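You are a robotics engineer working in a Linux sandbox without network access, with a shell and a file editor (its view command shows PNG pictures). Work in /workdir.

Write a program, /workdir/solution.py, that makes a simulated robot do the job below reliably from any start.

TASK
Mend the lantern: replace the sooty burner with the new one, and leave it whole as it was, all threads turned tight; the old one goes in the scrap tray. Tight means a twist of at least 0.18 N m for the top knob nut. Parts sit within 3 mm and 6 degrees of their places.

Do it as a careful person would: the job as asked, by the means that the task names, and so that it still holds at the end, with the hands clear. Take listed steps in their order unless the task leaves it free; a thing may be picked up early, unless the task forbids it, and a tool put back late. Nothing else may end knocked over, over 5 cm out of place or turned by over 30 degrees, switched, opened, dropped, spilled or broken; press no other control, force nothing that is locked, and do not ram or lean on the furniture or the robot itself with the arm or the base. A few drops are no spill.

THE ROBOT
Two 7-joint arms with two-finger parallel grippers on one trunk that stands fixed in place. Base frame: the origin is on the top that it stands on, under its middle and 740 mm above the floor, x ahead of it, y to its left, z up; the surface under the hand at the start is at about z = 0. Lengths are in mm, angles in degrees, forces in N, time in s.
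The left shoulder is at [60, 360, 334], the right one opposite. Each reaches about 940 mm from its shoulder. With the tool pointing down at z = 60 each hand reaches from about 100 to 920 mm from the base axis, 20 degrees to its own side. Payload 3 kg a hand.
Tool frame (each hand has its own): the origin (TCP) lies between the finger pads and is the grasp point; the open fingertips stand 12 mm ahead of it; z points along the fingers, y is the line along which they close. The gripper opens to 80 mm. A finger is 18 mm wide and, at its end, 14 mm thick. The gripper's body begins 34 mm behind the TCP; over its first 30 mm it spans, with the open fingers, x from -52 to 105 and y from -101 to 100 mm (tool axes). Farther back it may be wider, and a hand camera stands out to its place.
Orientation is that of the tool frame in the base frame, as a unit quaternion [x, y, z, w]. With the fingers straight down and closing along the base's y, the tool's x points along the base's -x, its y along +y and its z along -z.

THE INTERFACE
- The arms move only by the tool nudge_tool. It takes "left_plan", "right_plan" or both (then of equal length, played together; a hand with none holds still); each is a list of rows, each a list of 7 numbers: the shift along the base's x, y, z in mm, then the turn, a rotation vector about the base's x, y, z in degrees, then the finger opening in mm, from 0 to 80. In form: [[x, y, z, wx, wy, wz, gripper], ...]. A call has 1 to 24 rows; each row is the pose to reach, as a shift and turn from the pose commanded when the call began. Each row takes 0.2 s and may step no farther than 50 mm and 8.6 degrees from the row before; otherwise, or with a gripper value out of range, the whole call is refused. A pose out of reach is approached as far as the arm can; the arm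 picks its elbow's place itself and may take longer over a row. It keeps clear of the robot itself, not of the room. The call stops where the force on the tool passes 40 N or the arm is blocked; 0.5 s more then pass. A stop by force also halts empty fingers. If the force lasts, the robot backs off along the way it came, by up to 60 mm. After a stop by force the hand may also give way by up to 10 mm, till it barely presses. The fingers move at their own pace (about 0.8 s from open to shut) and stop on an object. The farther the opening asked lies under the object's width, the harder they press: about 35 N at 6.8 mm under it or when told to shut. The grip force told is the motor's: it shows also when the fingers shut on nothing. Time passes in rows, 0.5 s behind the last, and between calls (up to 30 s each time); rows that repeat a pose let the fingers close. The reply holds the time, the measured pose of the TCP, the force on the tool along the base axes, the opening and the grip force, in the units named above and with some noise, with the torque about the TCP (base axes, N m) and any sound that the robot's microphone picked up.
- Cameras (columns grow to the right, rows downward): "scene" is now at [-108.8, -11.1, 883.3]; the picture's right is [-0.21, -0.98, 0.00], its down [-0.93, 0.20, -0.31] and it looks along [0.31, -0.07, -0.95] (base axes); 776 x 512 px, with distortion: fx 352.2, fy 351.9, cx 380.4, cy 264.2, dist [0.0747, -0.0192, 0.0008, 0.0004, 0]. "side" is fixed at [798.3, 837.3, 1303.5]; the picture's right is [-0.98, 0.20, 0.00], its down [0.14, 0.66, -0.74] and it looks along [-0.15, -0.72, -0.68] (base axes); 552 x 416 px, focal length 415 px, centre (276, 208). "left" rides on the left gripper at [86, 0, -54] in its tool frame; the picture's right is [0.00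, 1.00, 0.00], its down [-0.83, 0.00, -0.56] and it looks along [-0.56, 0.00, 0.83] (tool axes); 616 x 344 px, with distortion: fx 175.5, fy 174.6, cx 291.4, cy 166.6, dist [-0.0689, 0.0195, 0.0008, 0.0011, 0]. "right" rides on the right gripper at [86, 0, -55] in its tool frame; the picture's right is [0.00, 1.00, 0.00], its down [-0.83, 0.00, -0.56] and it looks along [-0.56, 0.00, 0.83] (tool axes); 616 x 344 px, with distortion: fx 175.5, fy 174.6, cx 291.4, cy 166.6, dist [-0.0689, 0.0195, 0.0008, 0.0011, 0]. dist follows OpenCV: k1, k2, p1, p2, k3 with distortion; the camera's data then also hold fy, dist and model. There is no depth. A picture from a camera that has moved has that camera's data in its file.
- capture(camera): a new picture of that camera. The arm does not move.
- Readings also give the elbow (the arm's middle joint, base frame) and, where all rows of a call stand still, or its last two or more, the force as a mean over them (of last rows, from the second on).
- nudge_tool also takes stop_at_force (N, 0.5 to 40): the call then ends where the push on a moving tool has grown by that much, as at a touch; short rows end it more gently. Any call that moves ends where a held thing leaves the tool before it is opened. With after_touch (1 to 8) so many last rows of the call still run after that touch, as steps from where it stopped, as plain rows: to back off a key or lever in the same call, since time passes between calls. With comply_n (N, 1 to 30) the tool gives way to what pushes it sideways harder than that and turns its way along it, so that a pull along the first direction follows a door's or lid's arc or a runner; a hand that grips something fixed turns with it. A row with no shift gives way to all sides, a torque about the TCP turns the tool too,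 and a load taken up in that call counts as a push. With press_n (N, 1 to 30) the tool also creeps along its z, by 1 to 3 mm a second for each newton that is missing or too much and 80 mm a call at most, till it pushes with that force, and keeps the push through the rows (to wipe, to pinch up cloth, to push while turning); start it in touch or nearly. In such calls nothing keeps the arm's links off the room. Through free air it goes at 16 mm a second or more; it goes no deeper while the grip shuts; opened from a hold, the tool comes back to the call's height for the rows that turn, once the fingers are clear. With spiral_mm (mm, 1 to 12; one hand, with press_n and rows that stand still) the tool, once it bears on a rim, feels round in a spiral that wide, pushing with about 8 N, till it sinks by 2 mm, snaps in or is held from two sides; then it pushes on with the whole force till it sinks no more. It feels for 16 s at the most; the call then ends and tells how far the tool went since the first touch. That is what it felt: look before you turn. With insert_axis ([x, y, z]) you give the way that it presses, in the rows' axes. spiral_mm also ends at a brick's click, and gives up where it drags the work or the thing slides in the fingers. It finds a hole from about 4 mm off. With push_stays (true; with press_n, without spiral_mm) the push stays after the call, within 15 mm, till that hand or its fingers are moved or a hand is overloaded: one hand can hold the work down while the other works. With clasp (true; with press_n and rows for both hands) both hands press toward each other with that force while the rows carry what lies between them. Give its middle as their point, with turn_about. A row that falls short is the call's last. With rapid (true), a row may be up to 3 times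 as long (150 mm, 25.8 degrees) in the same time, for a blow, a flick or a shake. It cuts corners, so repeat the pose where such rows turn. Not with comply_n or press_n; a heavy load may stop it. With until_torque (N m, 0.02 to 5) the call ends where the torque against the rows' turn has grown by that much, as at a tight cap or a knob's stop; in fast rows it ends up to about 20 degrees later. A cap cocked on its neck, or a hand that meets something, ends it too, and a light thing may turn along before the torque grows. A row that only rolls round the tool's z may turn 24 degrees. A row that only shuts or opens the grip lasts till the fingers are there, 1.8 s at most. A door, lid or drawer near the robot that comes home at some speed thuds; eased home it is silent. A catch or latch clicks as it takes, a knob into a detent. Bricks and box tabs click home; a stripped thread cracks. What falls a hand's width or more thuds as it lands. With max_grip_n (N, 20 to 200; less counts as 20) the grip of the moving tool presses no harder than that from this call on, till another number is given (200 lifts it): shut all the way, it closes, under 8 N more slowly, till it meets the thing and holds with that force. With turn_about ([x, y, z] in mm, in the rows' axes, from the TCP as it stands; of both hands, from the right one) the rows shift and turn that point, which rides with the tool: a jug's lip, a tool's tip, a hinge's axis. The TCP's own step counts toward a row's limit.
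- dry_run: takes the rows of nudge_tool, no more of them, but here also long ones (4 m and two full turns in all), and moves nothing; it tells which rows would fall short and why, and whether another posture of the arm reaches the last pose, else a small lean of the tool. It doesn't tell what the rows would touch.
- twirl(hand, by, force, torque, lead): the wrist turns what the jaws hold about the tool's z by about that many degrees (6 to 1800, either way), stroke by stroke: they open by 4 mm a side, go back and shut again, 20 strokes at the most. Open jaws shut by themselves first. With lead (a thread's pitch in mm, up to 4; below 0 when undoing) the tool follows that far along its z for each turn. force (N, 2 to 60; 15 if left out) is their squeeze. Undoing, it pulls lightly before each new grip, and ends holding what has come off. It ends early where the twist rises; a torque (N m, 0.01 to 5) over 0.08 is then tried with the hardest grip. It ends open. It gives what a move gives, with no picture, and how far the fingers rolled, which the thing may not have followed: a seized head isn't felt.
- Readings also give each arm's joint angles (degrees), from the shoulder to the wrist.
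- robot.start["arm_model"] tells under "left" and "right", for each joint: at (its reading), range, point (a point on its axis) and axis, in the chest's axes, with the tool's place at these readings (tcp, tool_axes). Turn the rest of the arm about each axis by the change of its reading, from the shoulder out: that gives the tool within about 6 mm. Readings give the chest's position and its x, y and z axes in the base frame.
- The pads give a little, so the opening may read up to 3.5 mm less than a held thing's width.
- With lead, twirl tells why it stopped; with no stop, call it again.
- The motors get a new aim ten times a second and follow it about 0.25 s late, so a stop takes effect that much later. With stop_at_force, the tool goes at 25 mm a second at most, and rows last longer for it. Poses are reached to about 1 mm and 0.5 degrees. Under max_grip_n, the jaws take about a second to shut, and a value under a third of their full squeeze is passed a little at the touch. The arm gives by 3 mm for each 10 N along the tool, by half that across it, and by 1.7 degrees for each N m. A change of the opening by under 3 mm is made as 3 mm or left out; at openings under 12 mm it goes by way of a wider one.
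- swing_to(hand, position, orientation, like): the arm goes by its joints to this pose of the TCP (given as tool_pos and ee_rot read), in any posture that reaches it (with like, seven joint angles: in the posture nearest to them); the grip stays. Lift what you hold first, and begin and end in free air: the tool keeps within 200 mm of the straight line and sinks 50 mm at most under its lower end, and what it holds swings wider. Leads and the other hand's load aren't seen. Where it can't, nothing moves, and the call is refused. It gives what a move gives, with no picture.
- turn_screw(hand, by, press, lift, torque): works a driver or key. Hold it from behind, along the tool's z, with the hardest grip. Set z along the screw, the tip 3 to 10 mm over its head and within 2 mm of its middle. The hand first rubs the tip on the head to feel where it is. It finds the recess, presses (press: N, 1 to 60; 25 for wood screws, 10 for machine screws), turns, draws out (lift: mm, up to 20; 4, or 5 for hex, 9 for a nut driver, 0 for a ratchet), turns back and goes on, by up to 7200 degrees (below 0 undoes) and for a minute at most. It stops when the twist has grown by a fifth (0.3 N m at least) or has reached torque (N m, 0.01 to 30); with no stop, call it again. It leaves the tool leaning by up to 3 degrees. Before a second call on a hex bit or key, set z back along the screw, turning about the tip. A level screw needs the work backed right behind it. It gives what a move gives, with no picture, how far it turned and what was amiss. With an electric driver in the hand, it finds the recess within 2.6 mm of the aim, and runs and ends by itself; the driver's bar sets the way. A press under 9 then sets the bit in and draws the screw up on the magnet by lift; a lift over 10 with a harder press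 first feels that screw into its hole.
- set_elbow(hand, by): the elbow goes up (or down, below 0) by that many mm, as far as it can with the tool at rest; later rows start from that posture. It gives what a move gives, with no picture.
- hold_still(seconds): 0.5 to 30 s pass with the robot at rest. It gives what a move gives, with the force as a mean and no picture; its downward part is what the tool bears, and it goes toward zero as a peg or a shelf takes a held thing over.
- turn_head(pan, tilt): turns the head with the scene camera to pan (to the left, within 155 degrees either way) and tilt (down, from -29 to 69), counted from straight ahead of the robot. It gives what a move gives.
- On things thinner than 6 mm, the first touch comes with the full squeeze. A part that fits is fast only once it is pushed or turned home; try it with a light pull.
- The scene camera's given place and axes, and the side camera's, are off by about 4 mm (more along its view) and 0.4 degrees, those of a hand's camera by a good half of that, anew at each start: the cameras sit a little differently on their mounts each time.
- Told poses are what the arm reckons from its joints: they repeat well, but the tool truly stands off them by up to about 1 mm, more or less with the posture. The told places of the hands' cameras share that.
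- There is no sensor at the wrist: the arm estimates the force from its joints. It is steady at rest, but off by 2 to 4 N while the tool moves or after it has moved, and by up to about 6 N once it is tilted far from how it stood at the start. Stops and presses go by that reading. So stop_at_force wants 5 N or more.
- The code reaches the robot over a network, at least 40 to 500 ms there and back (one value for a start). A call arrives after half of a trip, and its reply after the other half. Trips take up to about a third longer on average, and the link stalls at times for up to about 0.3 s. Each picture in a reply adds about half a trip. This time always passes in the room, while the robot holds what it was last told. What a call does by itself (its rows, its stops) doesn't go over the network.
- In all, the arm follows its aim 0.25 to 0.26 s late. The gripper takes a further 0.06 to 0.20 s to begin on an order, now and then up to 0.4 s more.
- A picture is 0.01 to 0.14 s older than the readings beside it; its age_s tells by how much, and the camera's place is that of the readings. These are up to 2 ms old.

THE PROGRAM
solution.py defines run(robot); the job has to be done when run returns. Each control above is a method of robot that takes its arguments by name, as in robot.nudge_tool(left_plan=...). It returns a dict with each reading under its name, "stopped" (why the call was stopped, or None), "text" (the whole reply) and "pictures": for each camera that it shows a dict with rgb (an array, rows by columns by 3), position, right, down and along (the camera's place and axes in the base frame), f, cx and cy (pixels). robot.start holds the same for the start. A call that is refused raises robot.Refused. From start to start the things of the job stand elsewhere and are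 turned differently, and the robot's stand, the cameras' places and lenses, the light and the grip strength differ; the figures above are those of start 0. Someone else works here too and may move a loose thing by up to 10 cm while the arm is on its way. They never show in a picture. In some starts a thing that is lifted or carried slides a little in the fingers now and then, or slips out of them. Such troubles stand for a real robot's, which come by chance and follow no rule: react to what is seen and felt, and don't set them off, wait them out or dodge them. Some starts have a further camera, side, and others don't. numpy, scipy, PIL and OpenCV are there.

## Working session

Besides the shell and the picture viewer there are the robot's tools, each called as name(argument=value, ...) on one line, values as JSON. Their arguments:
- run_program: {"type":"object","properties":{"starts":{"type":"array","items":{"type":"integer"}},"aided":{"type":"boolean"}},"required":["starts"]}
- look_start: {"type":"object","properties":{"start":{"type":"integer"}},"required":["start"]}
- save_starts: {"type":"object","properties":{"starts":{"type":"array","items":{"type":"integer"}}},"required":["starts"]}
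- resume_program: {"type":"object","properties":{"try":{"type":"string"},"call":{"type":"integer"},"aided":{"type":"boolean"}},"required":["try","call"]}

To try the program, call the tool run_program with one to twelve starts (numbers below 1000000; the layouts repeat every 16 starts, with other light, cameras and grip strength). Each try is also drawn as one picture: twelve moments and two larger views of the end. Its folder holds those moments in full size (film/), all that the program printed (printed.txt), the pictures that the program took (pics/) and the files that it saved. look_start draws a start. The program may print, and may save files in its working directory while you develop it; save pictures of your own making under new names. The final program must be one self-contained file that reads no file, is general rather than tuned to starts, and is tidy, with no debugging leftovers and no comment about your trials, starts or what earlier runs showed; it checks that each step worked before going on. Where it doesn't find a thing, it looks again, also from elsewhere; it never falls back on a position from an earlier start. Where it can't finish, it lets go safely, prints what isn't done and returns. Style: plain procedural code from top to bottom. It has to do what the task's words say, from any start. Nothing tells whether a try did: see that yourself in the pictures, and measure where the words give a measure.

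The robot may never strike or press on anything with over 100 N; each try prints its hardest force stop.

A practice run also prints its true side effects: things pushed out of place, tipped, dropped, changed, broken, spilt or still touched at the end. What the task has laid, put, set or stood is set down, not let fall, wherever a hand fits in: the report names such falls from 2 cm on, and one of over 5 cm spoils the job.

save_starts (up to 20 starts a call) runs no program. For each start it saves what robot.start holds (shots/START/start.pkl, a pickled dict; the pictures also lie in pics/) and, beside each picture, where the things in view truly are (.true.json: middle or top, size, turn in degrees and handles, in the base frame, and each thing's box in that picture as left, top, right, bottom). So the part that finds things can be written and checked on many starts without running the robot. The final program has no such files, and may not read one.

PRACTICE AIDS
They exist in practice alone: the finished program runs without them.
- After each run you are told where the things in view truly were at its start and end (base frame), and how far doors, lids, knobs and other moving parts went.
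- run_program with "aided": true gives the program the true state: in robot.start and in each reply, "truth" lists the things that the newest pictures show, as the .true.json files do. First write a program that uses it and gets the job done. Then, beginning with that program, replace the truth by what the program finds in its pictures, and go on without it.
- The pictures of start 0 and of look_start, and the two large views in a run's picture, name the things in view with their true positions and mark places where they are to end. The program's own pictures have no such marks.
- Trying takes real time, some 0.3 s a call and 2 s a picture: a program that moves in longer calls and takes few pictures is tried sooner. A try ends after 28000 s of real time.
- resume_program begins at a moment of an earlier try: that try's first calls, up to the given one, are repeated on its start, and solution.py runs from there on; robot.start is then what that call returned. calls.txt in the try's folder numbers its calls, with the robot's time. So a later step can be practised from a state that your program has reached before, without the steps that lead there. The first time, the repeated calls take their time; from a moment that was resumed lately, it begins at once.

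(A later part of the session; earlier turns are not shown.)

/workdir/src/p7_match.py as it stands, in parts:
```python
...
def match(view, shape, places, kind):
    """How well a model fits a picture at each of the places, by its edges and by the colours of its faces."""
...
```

run_program(starts=[0,1,2,10,13,14,15,18], aided=true)

```text
start 0: the program ran to its end; ended at 550 s after 316 calls; force stops 0; side effects: none; picture: runs/029_start0/film.png
truly, at the start (base frame, mm): hire lantern tank middle [92.0, -191.0, 99.0], turned -157.0 degrees; burner middle [127.0, -545.0, 18.0], turned -15.0 degrees; lantern shade middle [93.0, -190.0, 175.0], turned -157.0 degrees; top knob nut middle [93.0, -190.0, 200.0], turned -157.0 degrees; sooty burner middle [93.0, -190.0, 87.0], turned -157.0 degrees; scrap tray top [184.0, 220.0, 4.0], turned -54.0 degrees; teal t-shirt middle [571.0, -566.0, 37.0], its own corners (two of the hem, then the upper outer ends) [[492.0, -570.0, 6.0], [564.0, -562.0, 6.0], [620.0, -664.0, 6.0], [516.0, -489.0, 6.0]], the middle of its top edge [655.0, -588.0, 10.0], 21% lying open; washing basket middle [568.0, -575.0, 40.0], turned -90.0 degrees; lantern leaflet middle [328.0, -175.0, 133.0], turned -98.0 degrees; spare part stand middle [171.0, -493.0, 11.0], turned -103.0 degrees
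truly, at the end (base frame, mm): hire lantern tank middle [92.0, -193.0, 99.0], turned -154.0 degrees; burner middle [382.0, 97.0, 12.0], turned -174.0 degrees; gauze mantle middle [441.0, 100.0, 18.0], turned -164.0 degrees; lantern globe middle [263.0, 320.0, 35.0], turned 176.0 degrees; heat shield middle [161.0, 60.0, 9.0], turned 177.0 degrees; slotted chimney middle [141.0, -80.0, 12.0], turned -159.0 degrees; lantern shade middle [400.0, 300.0, 15.0], turned -143.0 degrees; top knob nut middle [502.0, 221.0, 11.0], turned 106.0 degrees; sooty burner middle [189.0, 215.0, 16.0], turned 85.0 degrees; scrap tray top [184.0, 220.0, 4.0], turned -54.0 degrees
cpu 56 SETBACK Blocked('the left arm found no clear way') | SETBACK Blocked('the right arm found no clear way') | SETBACK Blocked('the left arm found no clear way') | SETBACK Blocked('the right arm found no clear way') | SETBACK Blocked('the left arm found no clear way') | SETBACK Blocked('the right arm fo twist 0

start 1: the program ran to its end; ended at 374 s after 206 calls; force stops 0; side effects: none; picture: runs/029_start1/film.png
truly, at the start (base frame, mm): hire lantern tank middle [164.0, -171.0, 99.0], turned -125.0 degrees; burner middle [195.0, -345.0, 21.0], turned -171.0 degrees; lantern shade middle [165.0, -170.0, 175.0], turned -125.0 degrees; top knob nut middle [165.0, -170.0, 200.0], turned -125.0 degrees; sooty burner middle [165.0, -170.0, 87.0], turned -125.0 degrees; scrap tray top [229.0, 334.0, 4.0], turned -98.0 degrees; lantern leaflet middle [440.0, 58.0, 133.0], turned -82.0 degrees; teal t-shirt middle [621.0, -416.0, 37.0], its own corners (two of the hem, then the upper outer ends) [[542.0, -420.0, 6.0], [614.0, -412.0, 6.0], [670.0, -514.0, 6.0], [566.0,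 -339.0, 6.0]], the middle of its top edge [705.0, -438.0, 10.0], 21% lying open; washing basket middle [618.0, -425.0, 40.0], turned -90.0 degrees; spare part stand middle [230.0, -383.0, 11.0], turned -115.0 degrees
truly, at the end (base frame, mm): hire lantern tank middle [164.0, -170.0, 99.0], turned -124.0 degrees; burner middle [221.0, -60.0, 12.0], turned -107.0 degrees; gauze mantle middle [300.0, 41.0, 18.0], turned -52.0 degrees; lantern globe middle [319.0, -258.0, 35.0], turned -119.0 degrees; heat shield middle [360.0, -360.0, 9.0], turned -157.0 degrees; slotted chimney middle [221.0, 160.0, 12.0], turned -135.0 degrees; lantern shade middle [60.0, 140.0, 15.0], turned -141.0 degrees; top knob nut middle [299.0, -100.0, 11.0], turned 16.0 degrees; sooty burner middle [236.0, 332.0, 16.0], turned -118.0 degrees; scrap tray top [229.0, 334.0, 4.0], turned -98.0 degrees
cpu 40 SETBACK Blocked('the left arm found no clear way') | SETBACK Blocked('the right arm found no clear way') | SETBACK Blocked('the left arm found no clear way') | SETBACK Blocked('the right arm found no clear way') | SETBACK Blocked('the left arm found no clear way') | SETBACK Blocked('the right arm fo twist 0

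start 2: the program ran to its end; ended at 508 s after 270 calls; force stops 0; side effects: none; picture: runs/029_start2/film.png
truly, at the start (base frame, mm): hire lantern tank middle [127.0, -193.0, 99.0], turned -62.0 degrees; burner middle [193.0, -412.0, 18.0], turned -150.0 degrees; gauze mantle middle [126.0, -192.0, 117.0], turned -62.0 degrees; lantern globe middle [126.0, -192.0, 110.0], turned -62.0 degrees; heat shield middle [126.0, -192.0, 153.0], turned -62.0 degrees; lantern shade middle [126.0, -192.0, 175.0], turned -62.0 degrees; top knob nut middle [126.0, -192.0, 200.0], turned -62.0 degrees; sooty burner middle [126.0, -192.0, 87.0], turned -62.0 degrees; scrap tray top [250.0, 214.0, 4.0], turned -114.0 degrees; lantern leaflet middle [425.0, -141.0, 133.0], turned -87.0 degrees
truly, at the end (base frame, mm): hire lantern tank middle [127.0, -193.0, 99.0], turned -62.0 degrees; burner middle [461.0, 139.0, 12.0], turned 6.0 degrees; gauze mantle middle [160.0, -1.0, 18.0], turned -122.0 degrees; lantern globe middle [140.0, 80.0, 35.0], turned -56.0 degrees; heat shield middle [239.0, 39.0, 9.0], turned 159.0 degrees; slotted chimney middle [240.0, -261.0, 12.0], turned -57.0 degrees; lantern shade middle [421.0, 318.0, 15.0], turned -113.0 degrees; top knob nut middle [259.0, -101.0, 11.0], turned 133.0 degrees; sooty burner middle [255.0, 209.0, 16.0], turned -116.0 degrees; scrap tray top [250.0, 214.0, 4.0], turned -114.0 degrees; lantern leaflet middle [425.0, -141.0, 133.0], turned -87.0 degrees; scrap tray middle [250.0, 214.0, 15.0], turned -114.0 degrees
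cpu 74 Stopped: the sooty burner is nowhere to be seen | Not done: the old burner is not in the scrap tray; the burner is not o twist 0

start 10: the program ran to its end; ended at 608 s after 393 calls; force stops 0; side effects: none; picture: runs/029_start10/film.png
truly, at the start (base frame, mm): hire lantern tank middle [87.0, -199.0, 99.0], turned -74.0 degrees; burner middle [195.0, -335.0, 21.0], turned -146.0 degrees; gauze mantle middle [87.0, -198.0, 117.0], turned -74.0 degrees; lantern globe middle [87.0, -198.0, 110.0], turned -74.0 degrees; lantern shade middle [87.0, -198.0, 175.0], turned -74.0 degrees; top knob nut middle [87.0, -198.0, 200.0], turned -74.0 degrees; sooty burner middle [87.0, -198.0, 87.0], turned -74.0 degrees; scrap tray top [225.0, 337.0, 4.0], turned -105.0 degrees; lantern leaflet middle [376.0, 14.0, 133.0], turned -91.0 degrees; spare part stand middle [231.0, -336.0, 11.0], turned -102.0 degrees; teal t-shirt middle [621.0, -416.0, 37.0], its own corners (two of the hem, then the upper outer ends) [[542.0, -420.0, 6.0], [614.0, -412.0, 6.0], [670.0, -514.0, 6.0], [566.0, -339.0, 6.0]], the middle of its top edge [705.0, -438.0, 10.0], 21% lying open
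truly, at the end (base frame, mm): hire lantern tank middle [85.0, -203.0, 99.0], turned -68.0 degrees; burner middle [141.0, 60.0, 12.0], turned -96.0 degrees; gauze mantle middle [379.0, 297.0, 18.0], turned -9.0 degrees; lantern globe middle [200.0, 140.0, 35.0], turned 107.0 degrees; heat shield middle [360.0, -381.0, 9.0], turned -26.0 degrees; slotted chimney middle [161.0, -60.0, 12.0], turned -92.0 degrees; lantern shade middle [560.0, -160.0, 15.0], turned -127.0 degrees; top knob nut middle [224.0, -123.0, 11.0], turned 142.0 degrees; sooty burner middle [232.0, 336.0, 16.0], turned -113.0 degrees; scrap tray top [225.0, 337.0, 4.0], turned -105.0 degrees
cpu 72 SETBACK Blocked('the left arm found no clear way') | SETBACK Blocked('the left arm found no clear way') | SETBACK Blocked('the left arm found no clear way') | SETBACK Blocked('the right arm found no clear way') | SETBACK Blocked('the right arm found no clear way') | SETBACK Blocked('the left arm fou twist 0

start 13: the program ran to its end; ended at 544 s after 244 calls; force stops 0; side effects: none; picture: runs/029_start13/film.png
truly, at the start (base frame, mm): hire lantern tank middle [129.0, 128.0, 99.0], turned -147.0 degrees; burner middle [164.0, -265.0, 21.0], turned 90.0 degrees; lantern globe middle [129.0, 128.0, 110.0], turned -147.0 degrees; lantern shade middle [129.0, 128.0, 175.0], turned -147.0 degrees; top knob nut middle [129.0, 128.0, 200.0], turned -147.0 degrees; sooty burner middle [129.0, 128.0, 87.0], turned -147.0 degrees; scrap tray top [263.0, 412.0, 4.0], turned -72.0 degrees; lantern leaflet middle [444.0, 84.0, 133.0], turned -81.0 degrees; scrap tray middle [263.0, 412.0, 15.0], turned -72.0 degrees
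truly, at the end (base frame, mm): hire lantern tank middle [128.0, 128.0, 99.0], turned -135.0 degrees; burner middle [139.0, -79.0, 12.0], turned 50.0 degrees; gauze mantle middle [220.0, 59.0, 18.0], turned -123.0 degrees; lantern globe middle [220.0, 260.0, 35.0], turned 136.0 degrees; heat shield middle [199.0, -140.0, 9.0], turned -37.0 degrees; slotted chimney middle [321.0, -400.0, 12.0], turned -81.0 degrees; lantern shade middle [361.0, -244.0, 15.0], turned 38.0 degrees; top knob nut middle [281.0, -98.0, 11.0], turned -28.0 degrees; sooty burner middle [268.0, 416.0, 16.0], turned -62.0 degrees; scrap tray top [263.0, 412.0, 4.0], turned -72.0 degrees; lantern leaflet middle [444.0, 84.0, 133.0], turned -81.0 degrees; spare part stand middle [213.0, -268.0, 11.0], turned -96.0 degrees
cpu 72 SETBACK Dropped('globe') | Stopped: the sooty burner is nowhere to be seen | Not done: the old burner is not in the scrap tray; the burner is not o twist 0

start 14: the program ran to its end; ended at 471 s after 227 calls; force stops 0; side effects: none; picture: runs/029_start14/film.png
truly, at the start (base frame, mm): hire lantern tank middle [108.0, -140.0, 99.0], turned -83.0 degrees; burner middle [229.0, -538.0, 12.0], turned -37.0 degrees; gauze mantle middle [108.0, -140.0, 117.0], turned -83.0 degrees; lantern globe middle [108.0, -140.0, 110.0], turned -83.0 degrees; lantern shade middle [108.0, -140.0, 175.0], turned -83.0 degrees; top knob nut middle [108.0, -140.0, 200.0], turned -83.0 degrees; scrap tray top [161.0, 189.0, 4.0], turned -71.0 degrees; lantern leaflet middle [390.0, -90.0, 133.0], turned -99.0 degrees; teal t-shirt middle [571.0, -566.0, 37.0], its own corners (two of the hem, then the upper outer ends) [[492.0, -570.0, 6.0], [564.0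, -562.0, 6.0], [620.0, -664.0, 6.0], [516.0, -489.0, 6.0]], the middle of its top edge [655.0, -588.0, 10.0], 21% lying open; washing basket middle [568.0, -575.0, 40.0], turned -90.0 degrees; spare part stand middle [189.0, -435.0, 11.0], turned -89.0 degrees
truly, at the end (base frame, mm): hire lantern tank middle [109.0, -141.0, 99.0], turned -83.0 degrees; burner middle [381.0, 300.0, 12.0], turned -173.0 degrees; gauze mantle middle [161.0, -39.0, 18.0], turned -123.0 degrees; lantern globe middle [439.0, 201.0, 35.0], turned 30.0 degrees; heat shield middle [39.0, 122.0, 9.0], turned -40.0 degrees; slotted chimney middle [281.0, 202.0, 12.0], turned -103.0 degrees; lantern shade middle [321.0, -400.0, 15.0], turned 158.0 degrees; top knob nut middle [240.0, 60.0, 11.0], turned 116.0 degrees; sooty burner middle [168.0, 189.0, 16.0], turned -133.0 degrees; scrap tray top [161.0, 189.0, 4.0], turned -71.0 degrees
cpu 55 SETBACK Blocked('the left arm found no clear way') | SETBACK Blocked('the right arm found no clear way') | SETBACK Blocked('the left arm found no clear way') | SETBACK Blocked('the right arm found no clear way') | SETBACK Blocked('the left arm found no clear way') | SETBACK Blocked('the right arm fo twist 0

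start 15: the program ran to its end; ended at 453 s after 216 calls; force stops 0; side effects: none; picture: runs/029_start15/film.png
truly, at the start (base frame, mm): hire lantern tank middle [27.0, -142.0, 99.0], turned -93.0 degrees; burner middle [146.0, -481.0, 19.0], turned 69.0 degrees; lantern shade middle [27.0, -141.0, 175.0], turned -93.0 degrees; top knob nut middle [27.0, -141.0, 200.0], turned -93.0 degrees; scrap tray top [225.0, 196.0, 4.0], turned -70.0 degrees; lantern leaflet middle [372.0, -171.0, 133.0], turned -80.0 degrees; teal t-shirt middle [571.0, -566.0, 37.0], its own corners (two of the hem, then the upper outer ends) [[492.0, -570.0, 6.0], [564.0, -562.0, 6.0], [620.0, -664.0, 6.0], [516.0, -489.0, 6.0]], the middle of its top edge [655.0, -588.0, 10.0], 21% lying open; washing basket middle [568.0, -575.0, 40.0], turned -90.0 degrees; spare part stand middle [192.0, -521.0, 11.0], turned -111.0 degrees
truly, at the end (base frame, mm): hire lantern tank middle [27.0, -142.0, 99.0], turned -93.0 degrees; burner middle [418.0, 123.0, 12.0], turned -132.0 degrees; gauze mantle middle [140.0, -101.0, 18.0], turned -122.0 degrees; lantern globe middle [141.0, -20.0, 35.0], turned -131.0 degrees; heat shield middle [481.0, 241.0, 9.0], turned -21.0 degrees; slotted chimney middle [500.0, 80.0, 12.0], turned -102.0 degrees; lantern shade middle [340.0, 367.0, 15.0], turned -52.0 degrees; top knob nut middle [200.0, -219.0, 11.0], turned 14.0 degrees; sooty burner middle [225.0, 192.0, 16.0], turned -168.0 degrees; scrap tray top [225.0, 196.0, 4.0], turned -70.0 degrees
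cpu 45 SETBACK Blocked('the left arm found no clear way') | SETBACK Blocked('the right arm found no clear way') | SETBACK Blocked('the left arm found no clear way') | SETBACK Blocked('the right arm found no clear way') | SETBACK Blocked('the left arm found no clear way') | SETBACK Blocked('the right arm fo twist 0

start 18: the program ran to its end; ended at 466 s after 258 calls; force stops 0; side effects: none; picture: runs/029_start18/film.png
truly, at the start (base frame, mm): hire lantern tank middle [127.0, -193.0, 99.0], turned -62.0 degrees; burner middle [193.0, -412.0, 18.0], turned -150.0 degrees; gauze mantle middle [126.0, -192.0, 117.0], turned -62.0 degrees; lantern globe middle [126.0, -192.0, 110.0], turned -62.0 degrees; lantern shade middle [126.0, -192.0, 175.0], turned -62.0 degrees; top knob nut middle [126.0, -192.0, 200.0], turned -62.0 degrees; sooty burner middle [126.0, -192.0, 87.0], turned -62.0 degrees; scrap tray top [250.0, 214.0, 4.0], turned -114.0 degrees; lantern leaflet middle [425.0, -141.0, 133.0], turned -87.0 degrees; spare part stand middle [208.0, -480.0, 11.0], turned -110.0 degrees; teal t-shirt middle [621.0, -516.0, 37.0], its own corners (two of the hem, then the upper outer ends) [[542.0, -520.0, 6.0], [614.0, -512.0, 6.0], [670.0, -614.0, 6.0], [566.0, -439.0, 6.0]], the middle of its top edge [705.0, -538.0, 10.0], 21% lying open; washing basket middle [618.0, -525.0, 40.0], turned -90.0 degrees
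truly, at the end (base frame, mm): hire lantern tank middle [127.0, -192.0, 99.0], turned -60.0 degrees; burner middle [461.0, 137.0, 12.0], turned 6.0 degrees; gauze mantle middle [200.0, -20.0, 18.0], turned -151.0 degrees; lantern globe middle [219.0, -301.0, 35.0], turned -21.0 degrees; heat shield middle [500.0, 220.0, 9.0], turned -9.0 degrees; slotted chimney middle [401.0, 261.0, 12.0], turned -14.0 degrees; lantern shade middle [160.0, 80.0, 15.0], turned -90.0 degrees; top knob nut middle [259.0, -120.0, 11.0], turned 133.0 degrees; sooty burner middle [249.0, 210.0, 16.0], turned -129.0 degrees; scrap tray top [250.0, 214.0, 4.0], turned -114.0 degrees
cpu 54 SETBACK Missed('sooty burner') | SETBACK Blocked('the left arm found no clear way') | SETBACK Blocked('the right arm found no clear way') | SETBACK Blocked('the left arm found no clear way') | SETBACK Blocked('the right arm found no clear way') | SETBACK Blocked('the left arm found no clear way') |  twist 0
```

```bash
cd /workdir; for s in 0 1 2 13; do echo "=== $s"; sed -n '/^> scrap/,$p' runs/029_start$s/log.txt | grep -v '^  #' | cut -c1-170 | head -24; done
```

```text
=== 0
> scrap sooty burner
    HELD sooty burner [  3.3  -4.  -40. ] 0.51 err [  1.   -0.8 -11.3]
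    SIGHT right tray reach 18  ok 0.77 [183.9 221.6   0. ] [125.5   0. ] err [-0.1  1.6  0. ]
      TRUTH sooty burner [186. 218.  22.] -> [189. 215.  16.] tilt 0 yaw 85.0
> find_loose sooty burner
    SIGHT right sooty burner reach 18  NO 0.00 true [189. 215.   4.]
    SIGHT right sooty burner reach 250 F NO 0.26 true [189. 215.   4.]
> search sooty burner 300 True
    SIGHT right sooty burner reach 300 F NO 0.38 true [189. 215.   4.]
    SIGHT scene sooty burner reach 300 F NO 0.32 true [189. 215.   4.]
> rest right
    SIGHT scene sooty burner reach 300 F NO 0.22 true [189. 215.   4.]
    SIGHT right sooty burner reach 350 F NO 0.20 true [189. 215.   4.]
    SIGHT scene sooty burner reach 350 F NO 0.22 true [189. 215.   4.]
> rest right
    SIGHT left sooty burner reach 350 F ok 0.45 [516.4 436.4   5.1] [127.2  87. ] err [327.4 221.4   1.1]
> pick_fallen sooty burner
SETBACK Blocked('the left arm found no clear way')
> pick_fallen sooty burner
> rest left
SETBACK Blocked('the right arm found no clear way')
> pick_fallen sooty burner
> rest right
SETBACK Blocked('the left arm found no clear way')
=== 1
> scrap sooty burner
    HELD sooty burner [  6.7  -0.2 -42.3] 0.46 err [  1.4  -0.4 -14.9]
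    SIGHT left tray reach 18  ok 0.74 [231.2 333.8   0. ] [81.4  0. ] err [ 2.2 -0.2  0. ]
      TRUTH sooty burner [237. 334.  21.] -> [236. 332.  16.] tilt 0 yaw -118.0
> find_loose sooty burner
    SIGHT left sooty burner reach 18  NO 0.00 true [236. 332.   4.]
    SIGHT left sooty burner reach 250 F NO 0.24 true [236. 332.   4.]
> search sooty burner 300 True
    SIGHT left sooty burner reach 300 F ok 0.24 [224.1 259.6   2.7] [85.2 98.6] err [-11.9 -72.4  -1.3]
> pick_fallen sooty burner
SETBACK Blocked('the left arm found no clear way')
> pick_fallen sooty burner
> rest left
SETBACK Blocked('the right arm found no clear way')
> pick_fallen sooty burner
> rest right
SETBACK Blocked('the left arm found no clear way')
> pick_fallen sooty burner
> rest left
SETBACK Blocked('the right arm found no clear way')
> pick_fallen sooty burner
> rest right
SETBACK Blocked('the left arm found no clear way')
> pick_fallen sooty burner
=== 2
> scrap sooty burner
    HELD sooty burner [  3.   -5.3 -45.5] 0.52 err [  0.7  -1.6 -17.1]
    SIGHT left tray reach 18  ok 0.75 [251.2 213.7   0. ] [66.5  0. ] err [ 1.2 -0.3  0. ]
      TRUTH sooty burner [254. 210.  21.] -> [255. 209.  16.] tilt 0 yaw -116.0
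> find_loose sooty burner
    SIGHT left sooty burner reach 18  NO 0.00 true [255. 209.   4.]
    SIGHT left sooty burner reach 250 F NO 0.29 true [255. 209.   4.]
> search sooty burner 300 True
    SIGHT left sooty burner reach 300 F NO 0.29 true [255. 209.   4.]
    SIGHT scene sooty burner reach 300 F NO 0.25 true [255. 209.   4.]
> rest left
    SIGHT scene sooty burner reach 300 F NO 0.30 true [255. 209.   4.]
> rest left
    SIGHT right sooty burner reach 350 F NO 0.00 true [255. 209.   4.]
    SIGHT scene sooty burner reach 350 F NO 0.26 true [255. 209.   4.]
> rest right
    SIGHT left sooty burner reach 350 F NO 0.21 true [255. 209.   4.]
    SIGHT scene sooty burner reach 350 F NO 0.33 true [255. 209.   4.]
> rest left
    SIGHT right sooty burner reach 350 F NO 0.32 true [255. 209.   4.]
    SIGHT scene sooty burner reach 350 F NO 0.37 true [255. 209.   4.]
    SIGHT right sooty burner reach 350 F NO 0.26 true [255. 209.   4.]
    SIGHT scene sooty burner reach 350 F NO 0.32 true [255. 209.   4.]
Stopped: the sooty burner is nowhere to be seen
=== 13
> scrap sooty burner
    HELD sooty burner [  4.1   4.4 -46. ] 0.53 err [  2.1   1.2 -17.5]
    SIGHT left tray reach 18  ok 0.78 [264.1 412.3   0. ] [108.6   0. ] err [1.1 0.3 0. ]
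      TRUTH sooty burner [267. 415.  22.] -> [268. 416.  16.] tilt 0 yaw -62.0
> find_loose sooty burner
    SIGHT left sooty burner reach 18  NO 0.00 true [268. 416.   4.]
    SIGHT left sooty burner reach 250 F NO 0.22 true [268. 416.   4.]
> search sooty burner 300 True
    SIGHT left sooty burner reach 300 F NO 0.21 true [268. 416.   4.]
    SIGHT scene sooty burner reach 300 F NO 0.35 true [268. 416.   4.]
> rest left
    SIGHT scene sooty burner reach 300 F NO 0.30 true [268. 416.   4.]
> rest left
    SIGHT right sooty burner reach 350 F NO 0.24 true [268. 416.   4.]
    SIGHT scene sooty burner reach 350 F NO 0.39 true [268. 416.   4.]
> rest right
    SIGHT left sooty burner reach 350 F NO 0.34 true [268. 416.   4.]
    SIGHT scene sooty burner reach 350 F NO 0.24 true [268. 416.   4.]
> rest left
    SIGHT right sooty burner reach 350 F NO 0.23 true [268. 416.   4.]
    SIGHT scene sooty burner reach 350 F NO 0.35 true [268. 416.   4.]
    SIGHT right sooty burner reach 350 F NO 0.25 true [268. 416.   4.]
    SIGHT scene sooty burner reach 350 F NO 0.35 true [268. 416.   4.]
Stopped: the sooty burner is nowhere to be seen
```

```bash
cd /workdir; grep -v '^  #' runs/029_start1/log.txt | grep -v '^twist' | sed '/^> scrap/,$d' | cut -c1-150
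```

```text
> survey
    SIGHT scene leaflet reach 300  ok 0.90 [439.2  68.7   0. ] [-82.   0.] err [-0.8 10.7  0. ]
    SIGHT scene lantern reach 400  ok 0.77 [ 161.7 -158.8    0. ] [0. 0.] err [-2.8 11.4  0. ]
    SIGHT scene tray reach 400  ok 0.84 [229.  346.5   0. ] [80.5  0. ] err [ 0.  12.5  0. ]
> rest right
> rest left
> rest left
    SIGHT right leaflet reach 18  ok 0.63 [440.6  55.1   0. ] [-81.5   0. ] true None
    SIGHT right stand reach 300  ok 0.78 [ 227.6 -384.3    0. ] [63.9  0. ] err [-2.4 -1.3  0. ]
    SIGHT right burner reach 300  ok 0.82 [ 193.4 -345.     9. ] [0. 0.] err [-1.6 -0.   0. ]
> relay burner
> pick_anyhow burner
    SIGHT right burner reach 18  ok 0.83 [ 194.9 -345.     9. ] [0. 0.] err [-0.1  0.   0. ]
> park burner
    SIGHT right burner reach 18  ok 0.82 [220.7 -59.8   0. ] [0. 0.] err [-0.3  0.2  0. ]
> reserve
> rest right
> unscrew 87
    SIGHT left lantern reach 18  ok 0.79 [ 164.8 -169.9    0. ] [0. 0.] err [0.3 0.3 0. ]
      TRUTH top knob nut [ 165. -170.  200.] -> [ 164. -170.  204.] tilt 0 yaw 53.0
      TRUTH top knob nut [ 164. -170.  204.] -> [ 164. -170.  213.] tilt 0 yaw 18.0
> park nut
    SIGHT left nut reach 18  ok 0.66 [298.9 -99.9   0. ] [0. 0.] err [-0.1  0.1 -0.5]
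> rest left
> take shade
    SIGHT right lantern reach 18  ok 0.79 [ 164.  -170.1    0. ] [0. 0.] err [-0.5  0.1  0. ]
> park shade
    SIGHT right shade reach 18  ok 0.91 [ 59.8 140.    0. ] [0. 0.] err [-0.2  0.   0. ]
> take chimney
    SIGHT right lantern reach 18  ok 0.64 [ 164.1 -171.3    0. ] [0. 0.] err [-0.4 -1.1  0. ]
> park chimney
    SIGHT right chimney reach 18  ok 0.73 [220.2 159.2   0. ] [0. 0.] err [-0.8 -0.8 -0.5]
> rest right
> take shield
    SIGHT left lantern reach 18  ok 0.58 [ 164.6 -167.4    0. ] [0. 0.] err [-0.   2.8  0. ]
> park shield
    SIGHT left shield reach 18  ok 0.68 [ 360.8 -359.6    0. ] [0. 0.] err [ 0.8  0.4 -0.5]
> take globe
    SIGHT left lantern reach 18  ok 0.63 [ 165. -170.    0.] [0. 0.] err [0.5 0.2 0. ]
> park globe
    SIGHT left globe reach 18  ok 0.74 [ 319.2 -258.1    0. ] [0. 0.] err [ 0.2 -0.1  0. ]
> take mantle
    SIGHT left lantern reach 18  ok 0.61 [ 165.2 -169.3    0. ] [0. 0.] err [0.6 0.9 0. ]
> park mantle
    SIGHT left mantle reach 18  ok 0.87 [300.7  41.3   0. ] [0. 0.] err [0.7 0.3 0. ]
> take sooty burner
    SIGHT left lantern reach 18  ok 0.76 [ 163.3 -170.6    0. ] [0. 0.] err [-1.3 -1.4  0. ]
```

```bash
cd /workdir; cat > dev/errs.py <<'E'
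import sys,glob,re,collections,numpy as np
D=collections.defaultdict(list)
for f in sorted(glob.glob('/workdir/runs/%s_start*/log.txt'%sys.argv[1])):
    op=''
    for l in open(f):
        if l.startswith('> ') and not l.startswith('> rest'): op=l[2:].strip()
        m=re.match(r'\s+SIGHT (\w+) (.*) reach 18 +F? ?ok ([\d.]+) .*err \[(.*)\]',l)
        if m: e=np.array(m[4].split(),float); D[op.rstrip('0123456789 ')+'/'+m[2]].append((np.hypot(*e[:2]),float(m[3])))
        m=re.match(r'\s+HELD (.*) \[.*\] ([\d.]+) err \[(.*)\]',l)
        if m: e=np.array(m[3].split(),float); D[op.rstrip('0123456789 ')+'/HELD'].append((np.hypot(*e[:2]),float(m[2]))); D[op.rstrip('0123456789 ')+'/HELDz'].append((e[2],float(m[2])))
for k,v in D.items():
    v=np.array(v); print('%-34s'%k,' '.join('%.1f'%x for x in v[:,0]),'| min score %.2f'%v[:,1].min())
E
python3 dev/errs.py 029; grep -c . runs/029_start*/log.txt | tr '\n' ' '; for s in 0 1 2 10 13 14 15 18; do echo "== $s"; sed '/^> scrap/,$d' runs/029_start$s/log.txt | grep -E 'TRUTH|SETBACK|NO |REFUSED|dry:' | grep -v 'top knob' | cut -c1-150; done
```

```text
survey/leaflet                     2.2 3.0 2.3 3.9 2.5 | min score 0.66
pick_anyhow burner/burner          0.1 0.1 0.7 0.8 1.4 1.3 0.3 0.8 | min score 0.70
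park burner/burner                 0.5 0.4 0.9 0.8 1.3 1.5 1.1 0.8 | min score 0.80
unscrew/lantern                    0.6 0.4 0.7 1.3 1.2 0.4 0.1 0.4 | min score 0.71
park nut/nut                       0.8 0.1 1.2 0.9 0.8 0.2 0.3 0.5 | min score 0.66
take shade/lantern                 0.4 0.5 1.3 1.0 0.8 0.7 0.7 0.8 | min score 0.73
park shade/shade                   0.4 0.2 0.4 0.2 1.2 0.4 0.4 0.6 | min score 0.90
take chimney/lantern               1.0 1.2 2.6 1.0 1.8 1.1 0.8 0.7 | min score 0.53
park chimney/chimney               0.9 1.1 1.3 0.7 0.8 0.4 0.5 0.2 | min score 0.60
take shield/lantern                1.2 2.8 1.7 0.8 1.5 2.0 0.6 1.2 | min score 0.54
park shield/shield                 0.1 0.9 0.5 0.4 0.9 0.1 0.4 0.9 | min score 0.66
take globe/lantern                 1.4 0.5 0.3 0.4 1.1 1.8 1.0 0.9 2.0 | min score 0.59
park globe/globe                   0.8 0.2 0.8 0.3 1.0 0.6 0.3 0.6 | min score 0.55
take mantle/lantern                1.1 1.1 1.9 0.4 0.7 1.1 0.6 0.8 | min score 0.52
park mantle/mantle                 0.5 0.8 0.5 0.2 0.9 0.4 0.5 1.0 | min score 0.84
take sooty burner/lantern          1.3 1.9 1.7 1.3 1.7 1.1 0.8 1.1 | min score 0.69
scrap sooty burner/HELD            1.3 1.5 0.7 2.4 1.0 2.2 1.4 1.7 | min score 0.44
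scrap sooty burner/HELDz           -11.3 -14.9 -11.0 -17.5 -9.5 -16.4 -16.2 -17.1 | min score 0.44
scrap sooty burner/tray            1.6 2.2 1.5 1.1 2.1 2.8 1.9 1.2 | min score 0.68
runs/029_start0/log.txt:469 runs/029_start1/log.txt:332 runs/029_start10/log.txt:547 runs/029_start13/log.txt:279 runs/029_start14/log.txt:353 runs/029_start15/log.txt:342 runs/029_start18/log.txt:395 runs/029_start2/log.txt:316 == 0
      TRUTH burner [ 127. -545.   18.] -> [ 126. -543.   18.] tilt 19 yaw -6.0
      TRUTH burner [381.  98.  16.] -> [382.  97.  12.] tilt 0 yaw -174.0
      TRUTH lantern globe [  93. -190.  110.] -> [  94. -194.  110.] tilt 0 yaw -154.0
== 1
== 2
      TRUTH burner [ 193. -412.   18.] -> [ 192. -410.   18.] tilt 24 yaw -142.0
      TRUTH burner [458. 138.  17.] -> [461. 139.  12.] tilt 0 yaw 6.0
  #215 dry: left hand would fall short: row 4 (row 4: the arm would meet the robot's body; short by 41.0 mm and 0.0 degrees; no clear posture reaches 
  #216 dry: left hand would fall short: row 4 (row 4: the arm would meet the robot's body; short by 18.0 mm and 0.0 degrees; no clear posture reaches 
== 10
      TRUTH lantern globe [  87. -198.  110.] -> [  87. -202.  110.] tilt 0 yaw -71.0
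      TRUTH sooty burner [  87. -198.   87.] -> [  86. -202.   87.] tilt 1 yaw -70.0
      TRUTH gauze mantle [  87. -198.  117.] -> [  86. -202.  117.] tilt 0 yaw -69.0
      TRUTH lantern shade [  87. -198.  175.] -> [  86. -202.  175.] tilt 0 yaw -70.0
      TRUTH hire lantern tank [  87. -199.   99.] -> [  86. -203.   99.] tilt 0 yaw -69.0
      TRUTH heat shield [  87. -198.  153.] -> [  85. -203.  154.] tilt 0 yaw -67.0
      TRUTH slotted chimney [  87. -198.  160.] -> [  85. -203.  161.] tilt 0 yaw -67.0
  #199 swing_to REFUSED it found no way there; nothing moved
  #200 swing_to REFUSED it found no way there; nothing moved
  #201 swing_to REFUSED it found no way there; nothing moved
  #202 swing_to REFUSED it found no way there; nothing moved
  #203 swing_to REFUSED it found no way there; nothing moved
  #204 swing_to REFUSED it found no way there; nothing moved
SETBACK Blocked('the left arm found no clear way')
  #205 swing_to REFUSED it found no way there; nothing moved
  #206 swing_to REFUSED it found no way there; nothing moved
  #207 swing_to REFUSED it found no way there; nothing moved
  #208 swing_to REFUSED it found no way there; nothing moved
  #209 swing_to REFUSED it found no way there; nothing moved
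  #210 swing_to REFUSED it found no way there; nothing moved
SETBACK Blocked('the left arm found no clear way')
  #211 swing_to REFUSED it found no way there; nothing moved
  #212 swing_to REFUSED it found no way there; nothing moved
  #213 swing_to REFUSED it found no way there; nothing moved
  #214 swing_to REFUSED it found no way there; nothing moved
  #215 swing_to REFUSED it found no way there; nothing moved
  #216 swing_to REFUSED it found no way there; nothing moved
SETBACK Blocked('the left arm found no clear way')
  #231 dry: right hand would fall short: row 4 (row 4: the arm would meet the robot's body; short by 12.0 mm and 0.0 degrees; another posture of the a
  #232 dry: right hand would fall short: row 4 (row 4: the arm would meet the robot's body; short by 19.0 mm and 0.0 degrees; another posture of the a
  #233 dry: right hand would fall short: row 4 (row 4: the arm would meet the robot's body; short by 26.0 mm and 0.0 degrees; another posture of the a
  #234 dry: right hand would fall short: row 4 (row 4: the arm would meet the robot's body; short by 12.0 mm and 0.0 degrees; another posture of the a
  #236 dry: right hand would fall short: row 4 (row 4: the arm would meet the robot's body; short by 12.0 mm and 0.0 degrees; another posture of the a
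  #237 dry: right hand would fall short: row 4 (row 4: the arm would meet the robot's body; short by 19.0 mm and 0.0 degrees; another posture of the a
  #238 dry: right hand would fall short: row 4 (row 4: the arm would meet the robot's body; short by 26.0 mm and 0.0 degrees; another posture of the a
  #239 dry: right hand would fall short: row 4 (row 4: the arm would meet the robot's body; short by 12.0 mm and 0.0 degrees; another posture of the a
  #241 dry: right hand would fall short: row 4 (row 4: the arm would meet the robot's body; short by 12.0 mm and 0.0 degrees; another posture of the a
  #242 dry: right hand would fall short: row 4 (row 4: the arm would meet the robot's body; short by 19.0 mm and 0.0 degrees; another posture of the a
  #243 dry: right hand would fall short: row 4 (row 4: the arm would meet the robot's body; short by 26.0 mm and 0.0 degrees; another posture of the a
  #244 dry: right hand would fall short: row 4 (row 4: the arm would meet the robot's body; short by 12.0 mm and 0.0 degrees; another posture of the a
  #246 dry: right hand would fall short: row 4 (row 4: the arm would meet the robot's body; short by 12.0 mm and 0.0 degrees; another posture of the a
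  #247 dry: right hand would fall short: row 4 (row 4: the arm would meet the robot's body; short by 19.0 mm and 0.0 degrees; another posture of the a
  #248 dry: right hand would fall short: row 4 (row 4: the arm would meet the robot's body; short by 26.0 mm and 0.0 degrees; another posture of the a
  #249 dry: right hand would fall short: row 4 (row 4: the arm would meet the robot's body; short by 12.0 mm and 0.0 degrees; another posture of the a
  #251 dry: right hand would fall short: row 4 (row 4: the arm would meet the robot's body; short by 12.0 mm and 0.0 degrees; another posture of the a
  #252 dry: right hand would fall short: row 4 (row 4: the arm would meet the robot's body; short by 19.0 mm and 0.0 degrees; another posture of the a
  #253 dry: right hand would fall short: row 4 (row 4: the arm would meet the robot's body; short by 26.0 mm and 0.0 degrees; another posture of the a
  #254 dry: right hand would fall short: row 4 (row 4: the arm would meet the robot's body; short by 12.0 mm and 0.0 degrees; another posture of the a
SETBACK Blocked('the right arm found no clear way')
  #256 dry: right hand would fall short: row 4 (row 4: the arm would meet the robot's body; short by 12.0 mm and 0.0 degrees; another posture of the a
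  #257 dry: right hand would fall short: row 4 (row 4: the arm would meet the robot's body; short by 19.0 mm and 0.0 degrees; another posture of the a
  #258 dry: right hand would fall short: row 4 (row 4: the arm would meet the robot's body; short by 26.0 mm and 0.0 degrees; another posture of the a
  #259 dry: right hand would fall short: row 4 (row 4: the arm would meet the robot's body; short by 12.0 mm and 0.0 degrees; another posture of the a
  #261 dry: right hand would fall short: row 4 (row 4: the arm would meet the robot's body; short by 12.0 mm and 0.0 degrees; another posture of the a
  #262 dry: right hand would fall short: row 4 (row 4: the arm would meet the robot's body; short by 19.0 mm and 0.0 degrees; another posture of the a
  #263 dry: right hand would fall short: row 4 (row 4: the arm would meet the robot's body; short by 26.0 mm and 0.0 degrees; another posture of the a
  #264 dry: right hand would fall short: row 4 (row 4: the arm would meet the robot's body; short by 12.0 mm and 0.0 degrees; another posture of the a
  #266 dry: right hand would fall short: row 4 (row 4: the arm would meet the robot's body; short by 12.0 mm and 0.0 degrees; another posture of the a
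  #267 dry: right hand would fall short: row 4 (row 4: the arm would meet the robot's body; short by 19.0 mm and 0.0 degrees; another posture of the a
  #268 dry: right hand would fall short: row 4 (row 4: the arm would meet the robot's body; short by 26.0 mm and 0.0 degrees; another posture of the a
  #269 dry: right hand would fall short: row 4 (row 4: the arm would meet the robot's body; short by 12.0 mm and 0.0 degrees; another posture of the a
  #271 dry: right hand would fall short: row 4 (row 4: the arm would meet the robot's body; short by 12.0 mm and 0.0 degrees; another posture of the a
  #272 dry: right hand would fall short: row 4 (row 4: the arm would meet the robot's body; short by 19.0 mm and 0.0 degrees; another posture of the a
  #273 dry: right hand would fall short: row 4 (row 4: the arm would meet the robot's body; short by 26.0 mm and 0.0 degrees; another posture of the a
  #274 dry: right hand would fall short: row 4 (row 4: the arm would meet the robot's body; short by 12.0 mm and 0.0 degrees; another posture of the a
  #276 dry: right hand would fall short: row 4 (row 4: the arm would meet the robot's body; short by 12.0 mm and 0.0 degrees; another posture of the a
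  #277 dry: right hand would fall short: row 4 (row 4: the arm would meet the robot's body; short by 19.0 mm and 0.0 degrees; another posture of the a
  #278 dry: right hand would fall short: row 4 (row 4: the arm would meet the robot's body; short by 26.0 mm and 0.0 degrees; another posture of the a
  #279 dry: right hand would fall short: row 4 (row 4: the arm would meet the robot's body; short by 12.0 mm and 0.0 degrees; another posture of the a
  #281 dry: right hand would fall short: row 4 (row 4: the arm would meet the robot's body; short by 12.0 mm and 0.0 degrees; another posture of the a
  #282 dry: right hand would fall short: row 4 (row 4: the arm would meet the robot's body; short by 19.0 mm and 0.0 degrees; another posture of the a
  #283 dry: right hand would fall short: row 4 (row 4: the arm would meet the robot's body; short by 26.0 mm and 0.0 degrees; another posture of the a
  #284 dry: right hand would fall short: row 4 (row 4: the arm would meet the robot's body; short by 12.0 mm and 0.0 degrees; another posture of the a
SETBACK Blocked('the right arm found no clear way')
== 13
SETBACK Dropped('globe')
== 14
      TRUTH burner [381. 301.  13.] -> [381. 300.  12.] tilt 0 yaw -173.0
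  #88 swing_to REFUSED it found no way there; nothing moved
== 15
      TRUTH burner [419. 120.  18.] -> [418. 123.  12.] tilt 0 yaw -132.0
      TRUTH lantern shade [360. 301.  16.] -> [340. 367.  15.] tilt 0 yaw -52.0
  #189 dry: left hand would fall short: row 4 (row 4: the arm would meet the robot's body; short by 19.0 mm and 0.0 degrees; no clear posture reaches 
== 18
      TRUTH burner [ 193. -412.   18.] -> [ 192. -410.   18.] tilt 24 yaw -143.0
      TRUTH burner [459. 137.  17.] -> [461. 137.  12.] tilt 0 yaw 6.0
  #220 dry: left hand would fall short: row 4 (row 4: the arm would meet the robot's body; short by 37.0 mm and 0.0 degrees; no clear posture reaches 
```

```bash
cd /workdir; f=runs/029_start10/log.txt; grep -n '^> ' $f | head -40 | tr '\n' ';'; echo; grep -n -B8 -A8 'TRUTH lantern globe' $f | head -24 | cut -c1-190; echo ...; grep -n -B16 '#199 ' $f | cut -c1-190
```

```text
1:> survey;5:> rest right;9:> rest left;11:> rest left;19:> relay burner;20:> pick_anyhow burner;28:> park burner;37:> reserve;38:> rest right;42:> unscrew 30;217:> park nut;224:> take shade;234:> park shade;244:> take chimney;254:> park chimney;264:> park chimney;272:> park chimney;280:> park chimney;288:> rest left;292:> take shield;322:> take shield;354:> rest right;358:> take shield;368:> park shield;378:> take globe;389:> park globe;399:> take mantle;409:> park mantle;420:> take sooty burner;429:> scrap sooty burner;440:> find_loose sooty burner;443:> search sooty burner 300 True;447:> rest left;451:> rest left;457:> rest right;464:> pick_fallen sooty burner;466:> pick_fallen sooty burner;467:> rest left;471:> pick_fallen sooty burner;472:> rest right;
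110-  #86 t152 nudge l n2 [  87.2 -199.5  210.1] h105 t-0 g39.8 F[1 0 1] Tz0.08 q[ 19  32  72 122 -39  54  38]  
111-twist -0.02 tank -71.0 rel -139.0
112-  #87 t154 nudge l n4 [  87.2 -199.4  210.6] h45 t-1 g39.8 F[0 0 1] Tz0.07 q[ 15  44  80 120 -50  61 -15]  
113-  #88 t156 nudge l n4 [  86.6 -199.1  210.7] h105 t-0 g27.9 F[-2  0  1] Tz0.03 q[ 18  32  73 122 -39  54  39]  
114-  #89 t157 nudge l n2 [  87.3 -200.4  210.6] h105 t-0 g39.8 F[2 0 0] Tz0.07 q[ 19  33  73 122 -39  54  39]  
115-twist -0.04 tank -71.0 rel 161.0
116-  #90 t159 nudge l n4 [  86.9 -199.7  211. ] h45 t-0 g39.8 F[ 1 -1  0] Tz0.04 q[ 15  44  80 120 -50  62 -15]  
117-  #91 t160 nudge l n4 [  86.1 -199.5  211.2] h105 t-0 g27.9 F[-3  1  0] Tz0.00 q[ 18  33  73 122 -39  54  39]  
118:      TRUTH lantern globe [  87. -198.  110.] -> [  87. -202.  110.] tilt 0 yaw -71.0
119-  #92 t162 nudge l n2 [  87.4 -199.9  210.3] h105 t-0 g39.8 F[0 0 0] Tz0.00 q[ 19  33  73 122 -39  54  39]  
120-twist 0.00 tank -70.0 rel 102.0
121-  #93 t163 nudge l n4 [  87.2 -199.7  210.1] h45 t-0 g39.8 F[1 0 1] Tz0.04 q[ 15  44  80 120 -50  62 -15]  
122-  #94 t165 nudge l n4 [  85.6 -199.8  210.3] h105 t-0 g27.9 F[-3  0  1] Tz-0.01 q[ 19  33  73 122 -39  54  39]  
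123-      TRUTH top knob nut [  87. -198.  200.] -> [  86. -201.  204.] tilt 0 yaw -111.0
124-  #95 t167 nudge l n2 [  87.4 -199.7  210.6] h105 t-0 g39.8 F[0 0 0] Tz0.03 q[ 18  33  73 122 -39  54  39]  
125-twist -0.04 tank -70.0 rel 41.0
126-  #96 t168 nudge l n4 [  86.7 -199.8  210.7] h45 t-0 g39.8 F[ 0 -1  0] Tz0.11 q[ 15  44  80 120 -50  62 -15]  
...
241-  #186 t315 nudge l n1 [ 559.9 -160.4   32.3] h-120 t30 g63.2 F[ 1 -1 -1] Tz0.10 q[40 54  3 84 42 44 70]  
242-  #187 t316 nudge l n3 [ 559.9 -160.    87.7] h-120 t30 g63.2 F[ 2  0 -3] Tz0.03 q[40 47  2 87 40 47 73]  
243-    SIGHT left shade reach 18  ok 0.92 [ 560.3 -160.3    0. ] [0. 0.] err [ 0.3 -0.3  0. ]
244-> take chimney
245-  #190 t323 nudge l n23 [  85.9 -201.7  245.1] h-140 t30 g73.1 F[ 0 -1 -1] Tz0.07 q[ 60   4  24 132  44  34  89]  
246-      TRUTH heat shield [  87. -198.  153.] -> [  85. -203.  154.] tilt 0 yaw -67.0
247-      TRUTH slotted chimney [  87. -198.  160.] -> [  85. -203.  161.] tilt 0 yaw -67.0
248-    SIGHT left lantern reach 18  ok 0.53 [  84.9 -204.7    0. ] [0. 0.] err [ 0.3 -2.6  0. ]
249-  #192 t324 nudge l n1 [  85.1 -203.8  245.3] h-140 t30 g73.1 F[ 1 -1 -1] Tz0.01 q[ 60   5  24 132  43  34  90]  
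250-  #193 t326 nudge l n2 [  84.7 -204.1  196.7] h-140 t30 g73.1 F[ 0 -1 -1] Tz0.10 q[ 64  10  21 132  48  29  84]  
251-  #194 t327 nudge l n6 [  84.7 -203.8  169. ] h-140 t30 g73.1 F[ 0 -1  0] Tz0.03 q[ 64  14  22 132  50  26  81]  
252-  #195 t329 nudge l n1 [  84.7 -203.8  169. ] h-140 t30 g47.3 F[ 0 -1  0] Tz0.03 q[ 64  14  22 132  50  26  81]  
253-  #196 t331 nudge l n6 [  84.7 -204.2  245.4] h-140 t30 g47.6 F[2 0 0] Tz0.12 q[ 64   5  20 131  44  34  90]  
254-> park chimney
255-  #197 t334 nudge l n2 [  84.7 -203.6  330.6] h-140 t30 g47.6 F[-1 -1 -2] Tz0.13 q[ 62  -3  20 128  38  45  97]  
256-  #198 t336 swing l n0 [ 356.5 -244.9  630.6] h149 t-37 g47.6 F[ 4 -2 -4] Tz-0.20 q[51 -3 12 99 12 33 39]  
257:  #199 swing_to REFUSED it found no way there; nothing moved
```

```bash
cd /workdir; f=runs/029_start10/log.txt; sed -n '/#216 /,/#236 /p' $f | cut -c1-330; sed -n '/#284 /,/#300 /p' $f | cut -c1-190
```

```text
  #216 swing_to REFUSED it found no way there; nothing moved
SETBACK Blocked('the left arm found no clear way')
> park chimney
  #217 t352 swing l n0 [139.6 -60.2 329.9] h-165 t30 g47.6 F[-1  0 -2] Tz0.07 q[ 70 -18  -2 141  32  65  68]  
  #219 t354 nudge l n7 [160.9 -59.7  75.7] h-165 t30 g47.6 F[0 0 0] Tz0.00 q[ 68  15   2 143  54  38  37]  
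  #220 t355 nudge l n2 [160.8 -60.2  36.1] h-165 t30 g47.6 F[-1  0  1] Tz0.17 q[ 70  22   1 141  59  35  31]  
  #221 t359 nudge l n16 [160.5 -60.5  20. ] h-165 t30 g47.6 F[-2 -2  1] Tz0.01 q[ 70  25   2 139  61  34  29]  ['touch']
  #222 t360 nudge l n1 [160.5 -60.5  19.9] h-165 t30 g72.8 F[-2 -2  0] Tz0.03 q[ 70  25   2 139  61  34  29]  
  #223 t361 nudge l n3 [160.5 -59.6  74.6] h-165 t30 g72.8 F[ 0  0 -1] Tz0.03 q[ 70  16   0 143  54  38  37]  
    SIGHT left chimney reach 18  ok 0.60 [161.1 -61.3   0. ] [0. 0.] err [ 0.1 -1.3 -0.5]
> rest left
  #225 t365 nudge l n7 [160.7 -59.5 329.9] h-165 t30 g72.8 F[-2  0 -1] Tz0.15 q[ 68 -17  -3 139  31  67  66]  
  #226 t368 swing l n0 [ 473.3 -108.6  690.7] h155 t-38 g72.8 F[ 2  1 -3] Tz-0.21 q[ -5 -10  47  90  16  54  23]  
  #227 t371 swing l n0 [ 498.4  161.5 1100.1] h165 t-98 g72.8 F[ 3 -2 -6] Tz-0.01 q[-81  -6  96  41   4  40 -22]  
> take shield
  #228 t374 swing r n0 [ 643.6 -314.9  729.8] h-158 t-43 g43.9 F[0 0 0] Tz0.17 q[-90  34 116  84  -8  65   6]  
  #229 t376 swing r n0 [364.4 -93.7 490.4] h-149 t8 g43.9 F[0 1 0] Tz0.39 q[-72  55 126 123 -12  86  32]  
  #230 t378 swing r n0 [  84.8 -204.6  330.7] h-120 t30 g43.9 F[0 2 1] Tz0.40 q[-54  76 137 160 -17 108  57]  
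  #231 dry: right hand would fall short: row 4 (row 4: the arm would meet the robot's body; short by 12.0 mm and 0.0 degrees; another posture of the arm reaches the last pose)
  #232 dry: right hand would fall short: row 4 (row 4: the arm would meet the robot's body; short by 19.0 mm and 0.0 degrees; another posture of the arm reaches the last pose)
  #233 dry: right hand would fall short: row 4 (row 4: the arm would meet the robot's body; short by 26.0 mm and 0.0 degrees; another posture of the arm reaches the last pose)
  #234 dry: right hand would fall short: row 4 (row 4: the arm would meet the robot's body; short by 12.0 mm and 0.0 degrees; another posture of the arm reaches the last pose)
  #235 t380 swing r n0 [  84.8 -204.6  330.6] h-120 t30 g43.9 F[0 2 1] Tz0.42 q[-54  76 137 160 -17 108  57]  
  #236 dry: right hand would fall short: row 4 (row 4: the arm would meet the robot's body; short by 12.0 mm and 0.0 degrees; another posture of the arm reaches the last pose)
  #284 dry: right hand would fall short: row 4 (row 4: the arm would meet the robot's body; short by 12.0 mm and 0.0 degrees; another posture of the arm reaches the last pose)
  #285 t402 swing r n0 [  84.8 -204.6  330.7] h-120 t30 g43.9 F[0 2 1] Tz0.42 q[-54  76 137 160 -17 108  57]  
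SETBACK Blocked('the right arm found no clear way')
> rest right
  #286 t404 swing r n0 [363.5 -95.3 492.6] h-149 t9 g43.9 F[-1  0 -1] Tz-0.05 q[-73  55 126 123 -11  86  32]  
  #287 t406 swing r n0 [ 639.7 -317.9  733.1] h-158 t-44 g43.9 F[-1  3  0] Tz-0.01 q[-92  34 117  85  -6  64   6]  
  #288 t408 swing r n0 [ 519.7 -548.1 1072. ] h174 t-93 g43.9 F[-2  2 -1] Tz0.33 q[-110   13  107   48   -2   42  -19]  
> take shield
  #289 t411 swing l n0 [ 550.6 -101.6  710.3] h50 t1 g72.8 F[ 4  0 -2] Tz-0.20 q[-45  14 100  86 -32  43 -69]  
  #290 t414 swing l n0 [  85.6 -204.7  329.7] h-70 t30 g72.8 F[ 1 -1  0] Tz-0.03 q[  -9   34  103  132  -68   45 -115]  
  #292 t415 nudge l n2 [  85.3 -204.   244.8] h-70 t30 g52.0 F[ 3  0 -1] Tz0.01 q[   3   29   85  134  -78   35 -106]  
    SIGHT left lantern reach 18  ok 0.57 [  86.2 -202.8    0. ] [0. 0.] err [ 1.6 -0.7  0. ]
  #294 t416 nudge l n1 [  85.9 -203.   244.9] h-70 t30 g45.9 F[ 0  0 -1] Tz0.13 q[   2   29   86  134  -78   35 -106]  
  #295 t418 nudge l n2 [  85.1 -202.8  193.8] h-70 t30 g45.9 F[ 2 -1 -1] Tz-0.02 q[ 12  32  74 134 -88  33 -98]  
  #296 t420 nudge l n6 [  85.2 -202.7  166.2] h-70 t30 g45.9 F[ 1 -1 -1] Tz-0.06 q[ 17  35  69 133 -94  33 -94]  
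  #297 t422 nudge l n1 [  85.4 -202.6  166.2] h-70 t30 g23.1 F[ 2  0 -2] Tz-0.04 q[ 16  35  69 133 -94  33 -94]  
  #298 t424 nudge l n6 [  85.9 -203.   245.3] h-70 t30 g23.1 F[ 2  0 -2] Tz-0.04 q[   2   29   86  134  -77   34 -107]  
> park shield
  #299 t427 nudge l n2 [  86.  -202.7  330.7] h-70 t30 g23.1 F[ 2  0 -2] Tz-0.10 q[ -11   33  104  132  -66   44 -117]  
  #300 t429 swing l n0 [ 403.1 -253.2  391.5] h-55 t35 g23.1 F[ 4  0 -2] Tz0.04 q[  -1   34   78  103  -74   54 -136]  
```

```bash
cd /workdir; grep -E '^ *(19[789]|20[0-9]|21[0-7])\b' runs/029_start10/calls.txt | cut -c1-260 | head -30; ls runs/029_start10
```

```text
197 333.5 s nudge_tool
198 336.5 s swing_to
199 351.7 s swing_to
200 352.0 s dry_run
201 354.1 s nudge_tool
202 355.2 s nudge_tool
203 358.8 s nudge_tool
204 359.9 s nudge_tool
205 361.2 s nudge_tool
206 361.4 s capture
207 364.7 s nudge_tool
208 367.8 s swing_to
209 370.8 s swing_to
210 373.7 s swing_to
211 375.7 s swing_to
212 378.4 s swing_to
213 378.8 s dry_run
214 379.0 s dry_run
215 379.2 s dry_run
216 379.4 s dry_run
217 380.4 s swing_to
calls.txt
film
film.png
log.txt
pics
printed.txt
shots.pkl
solution.py
```

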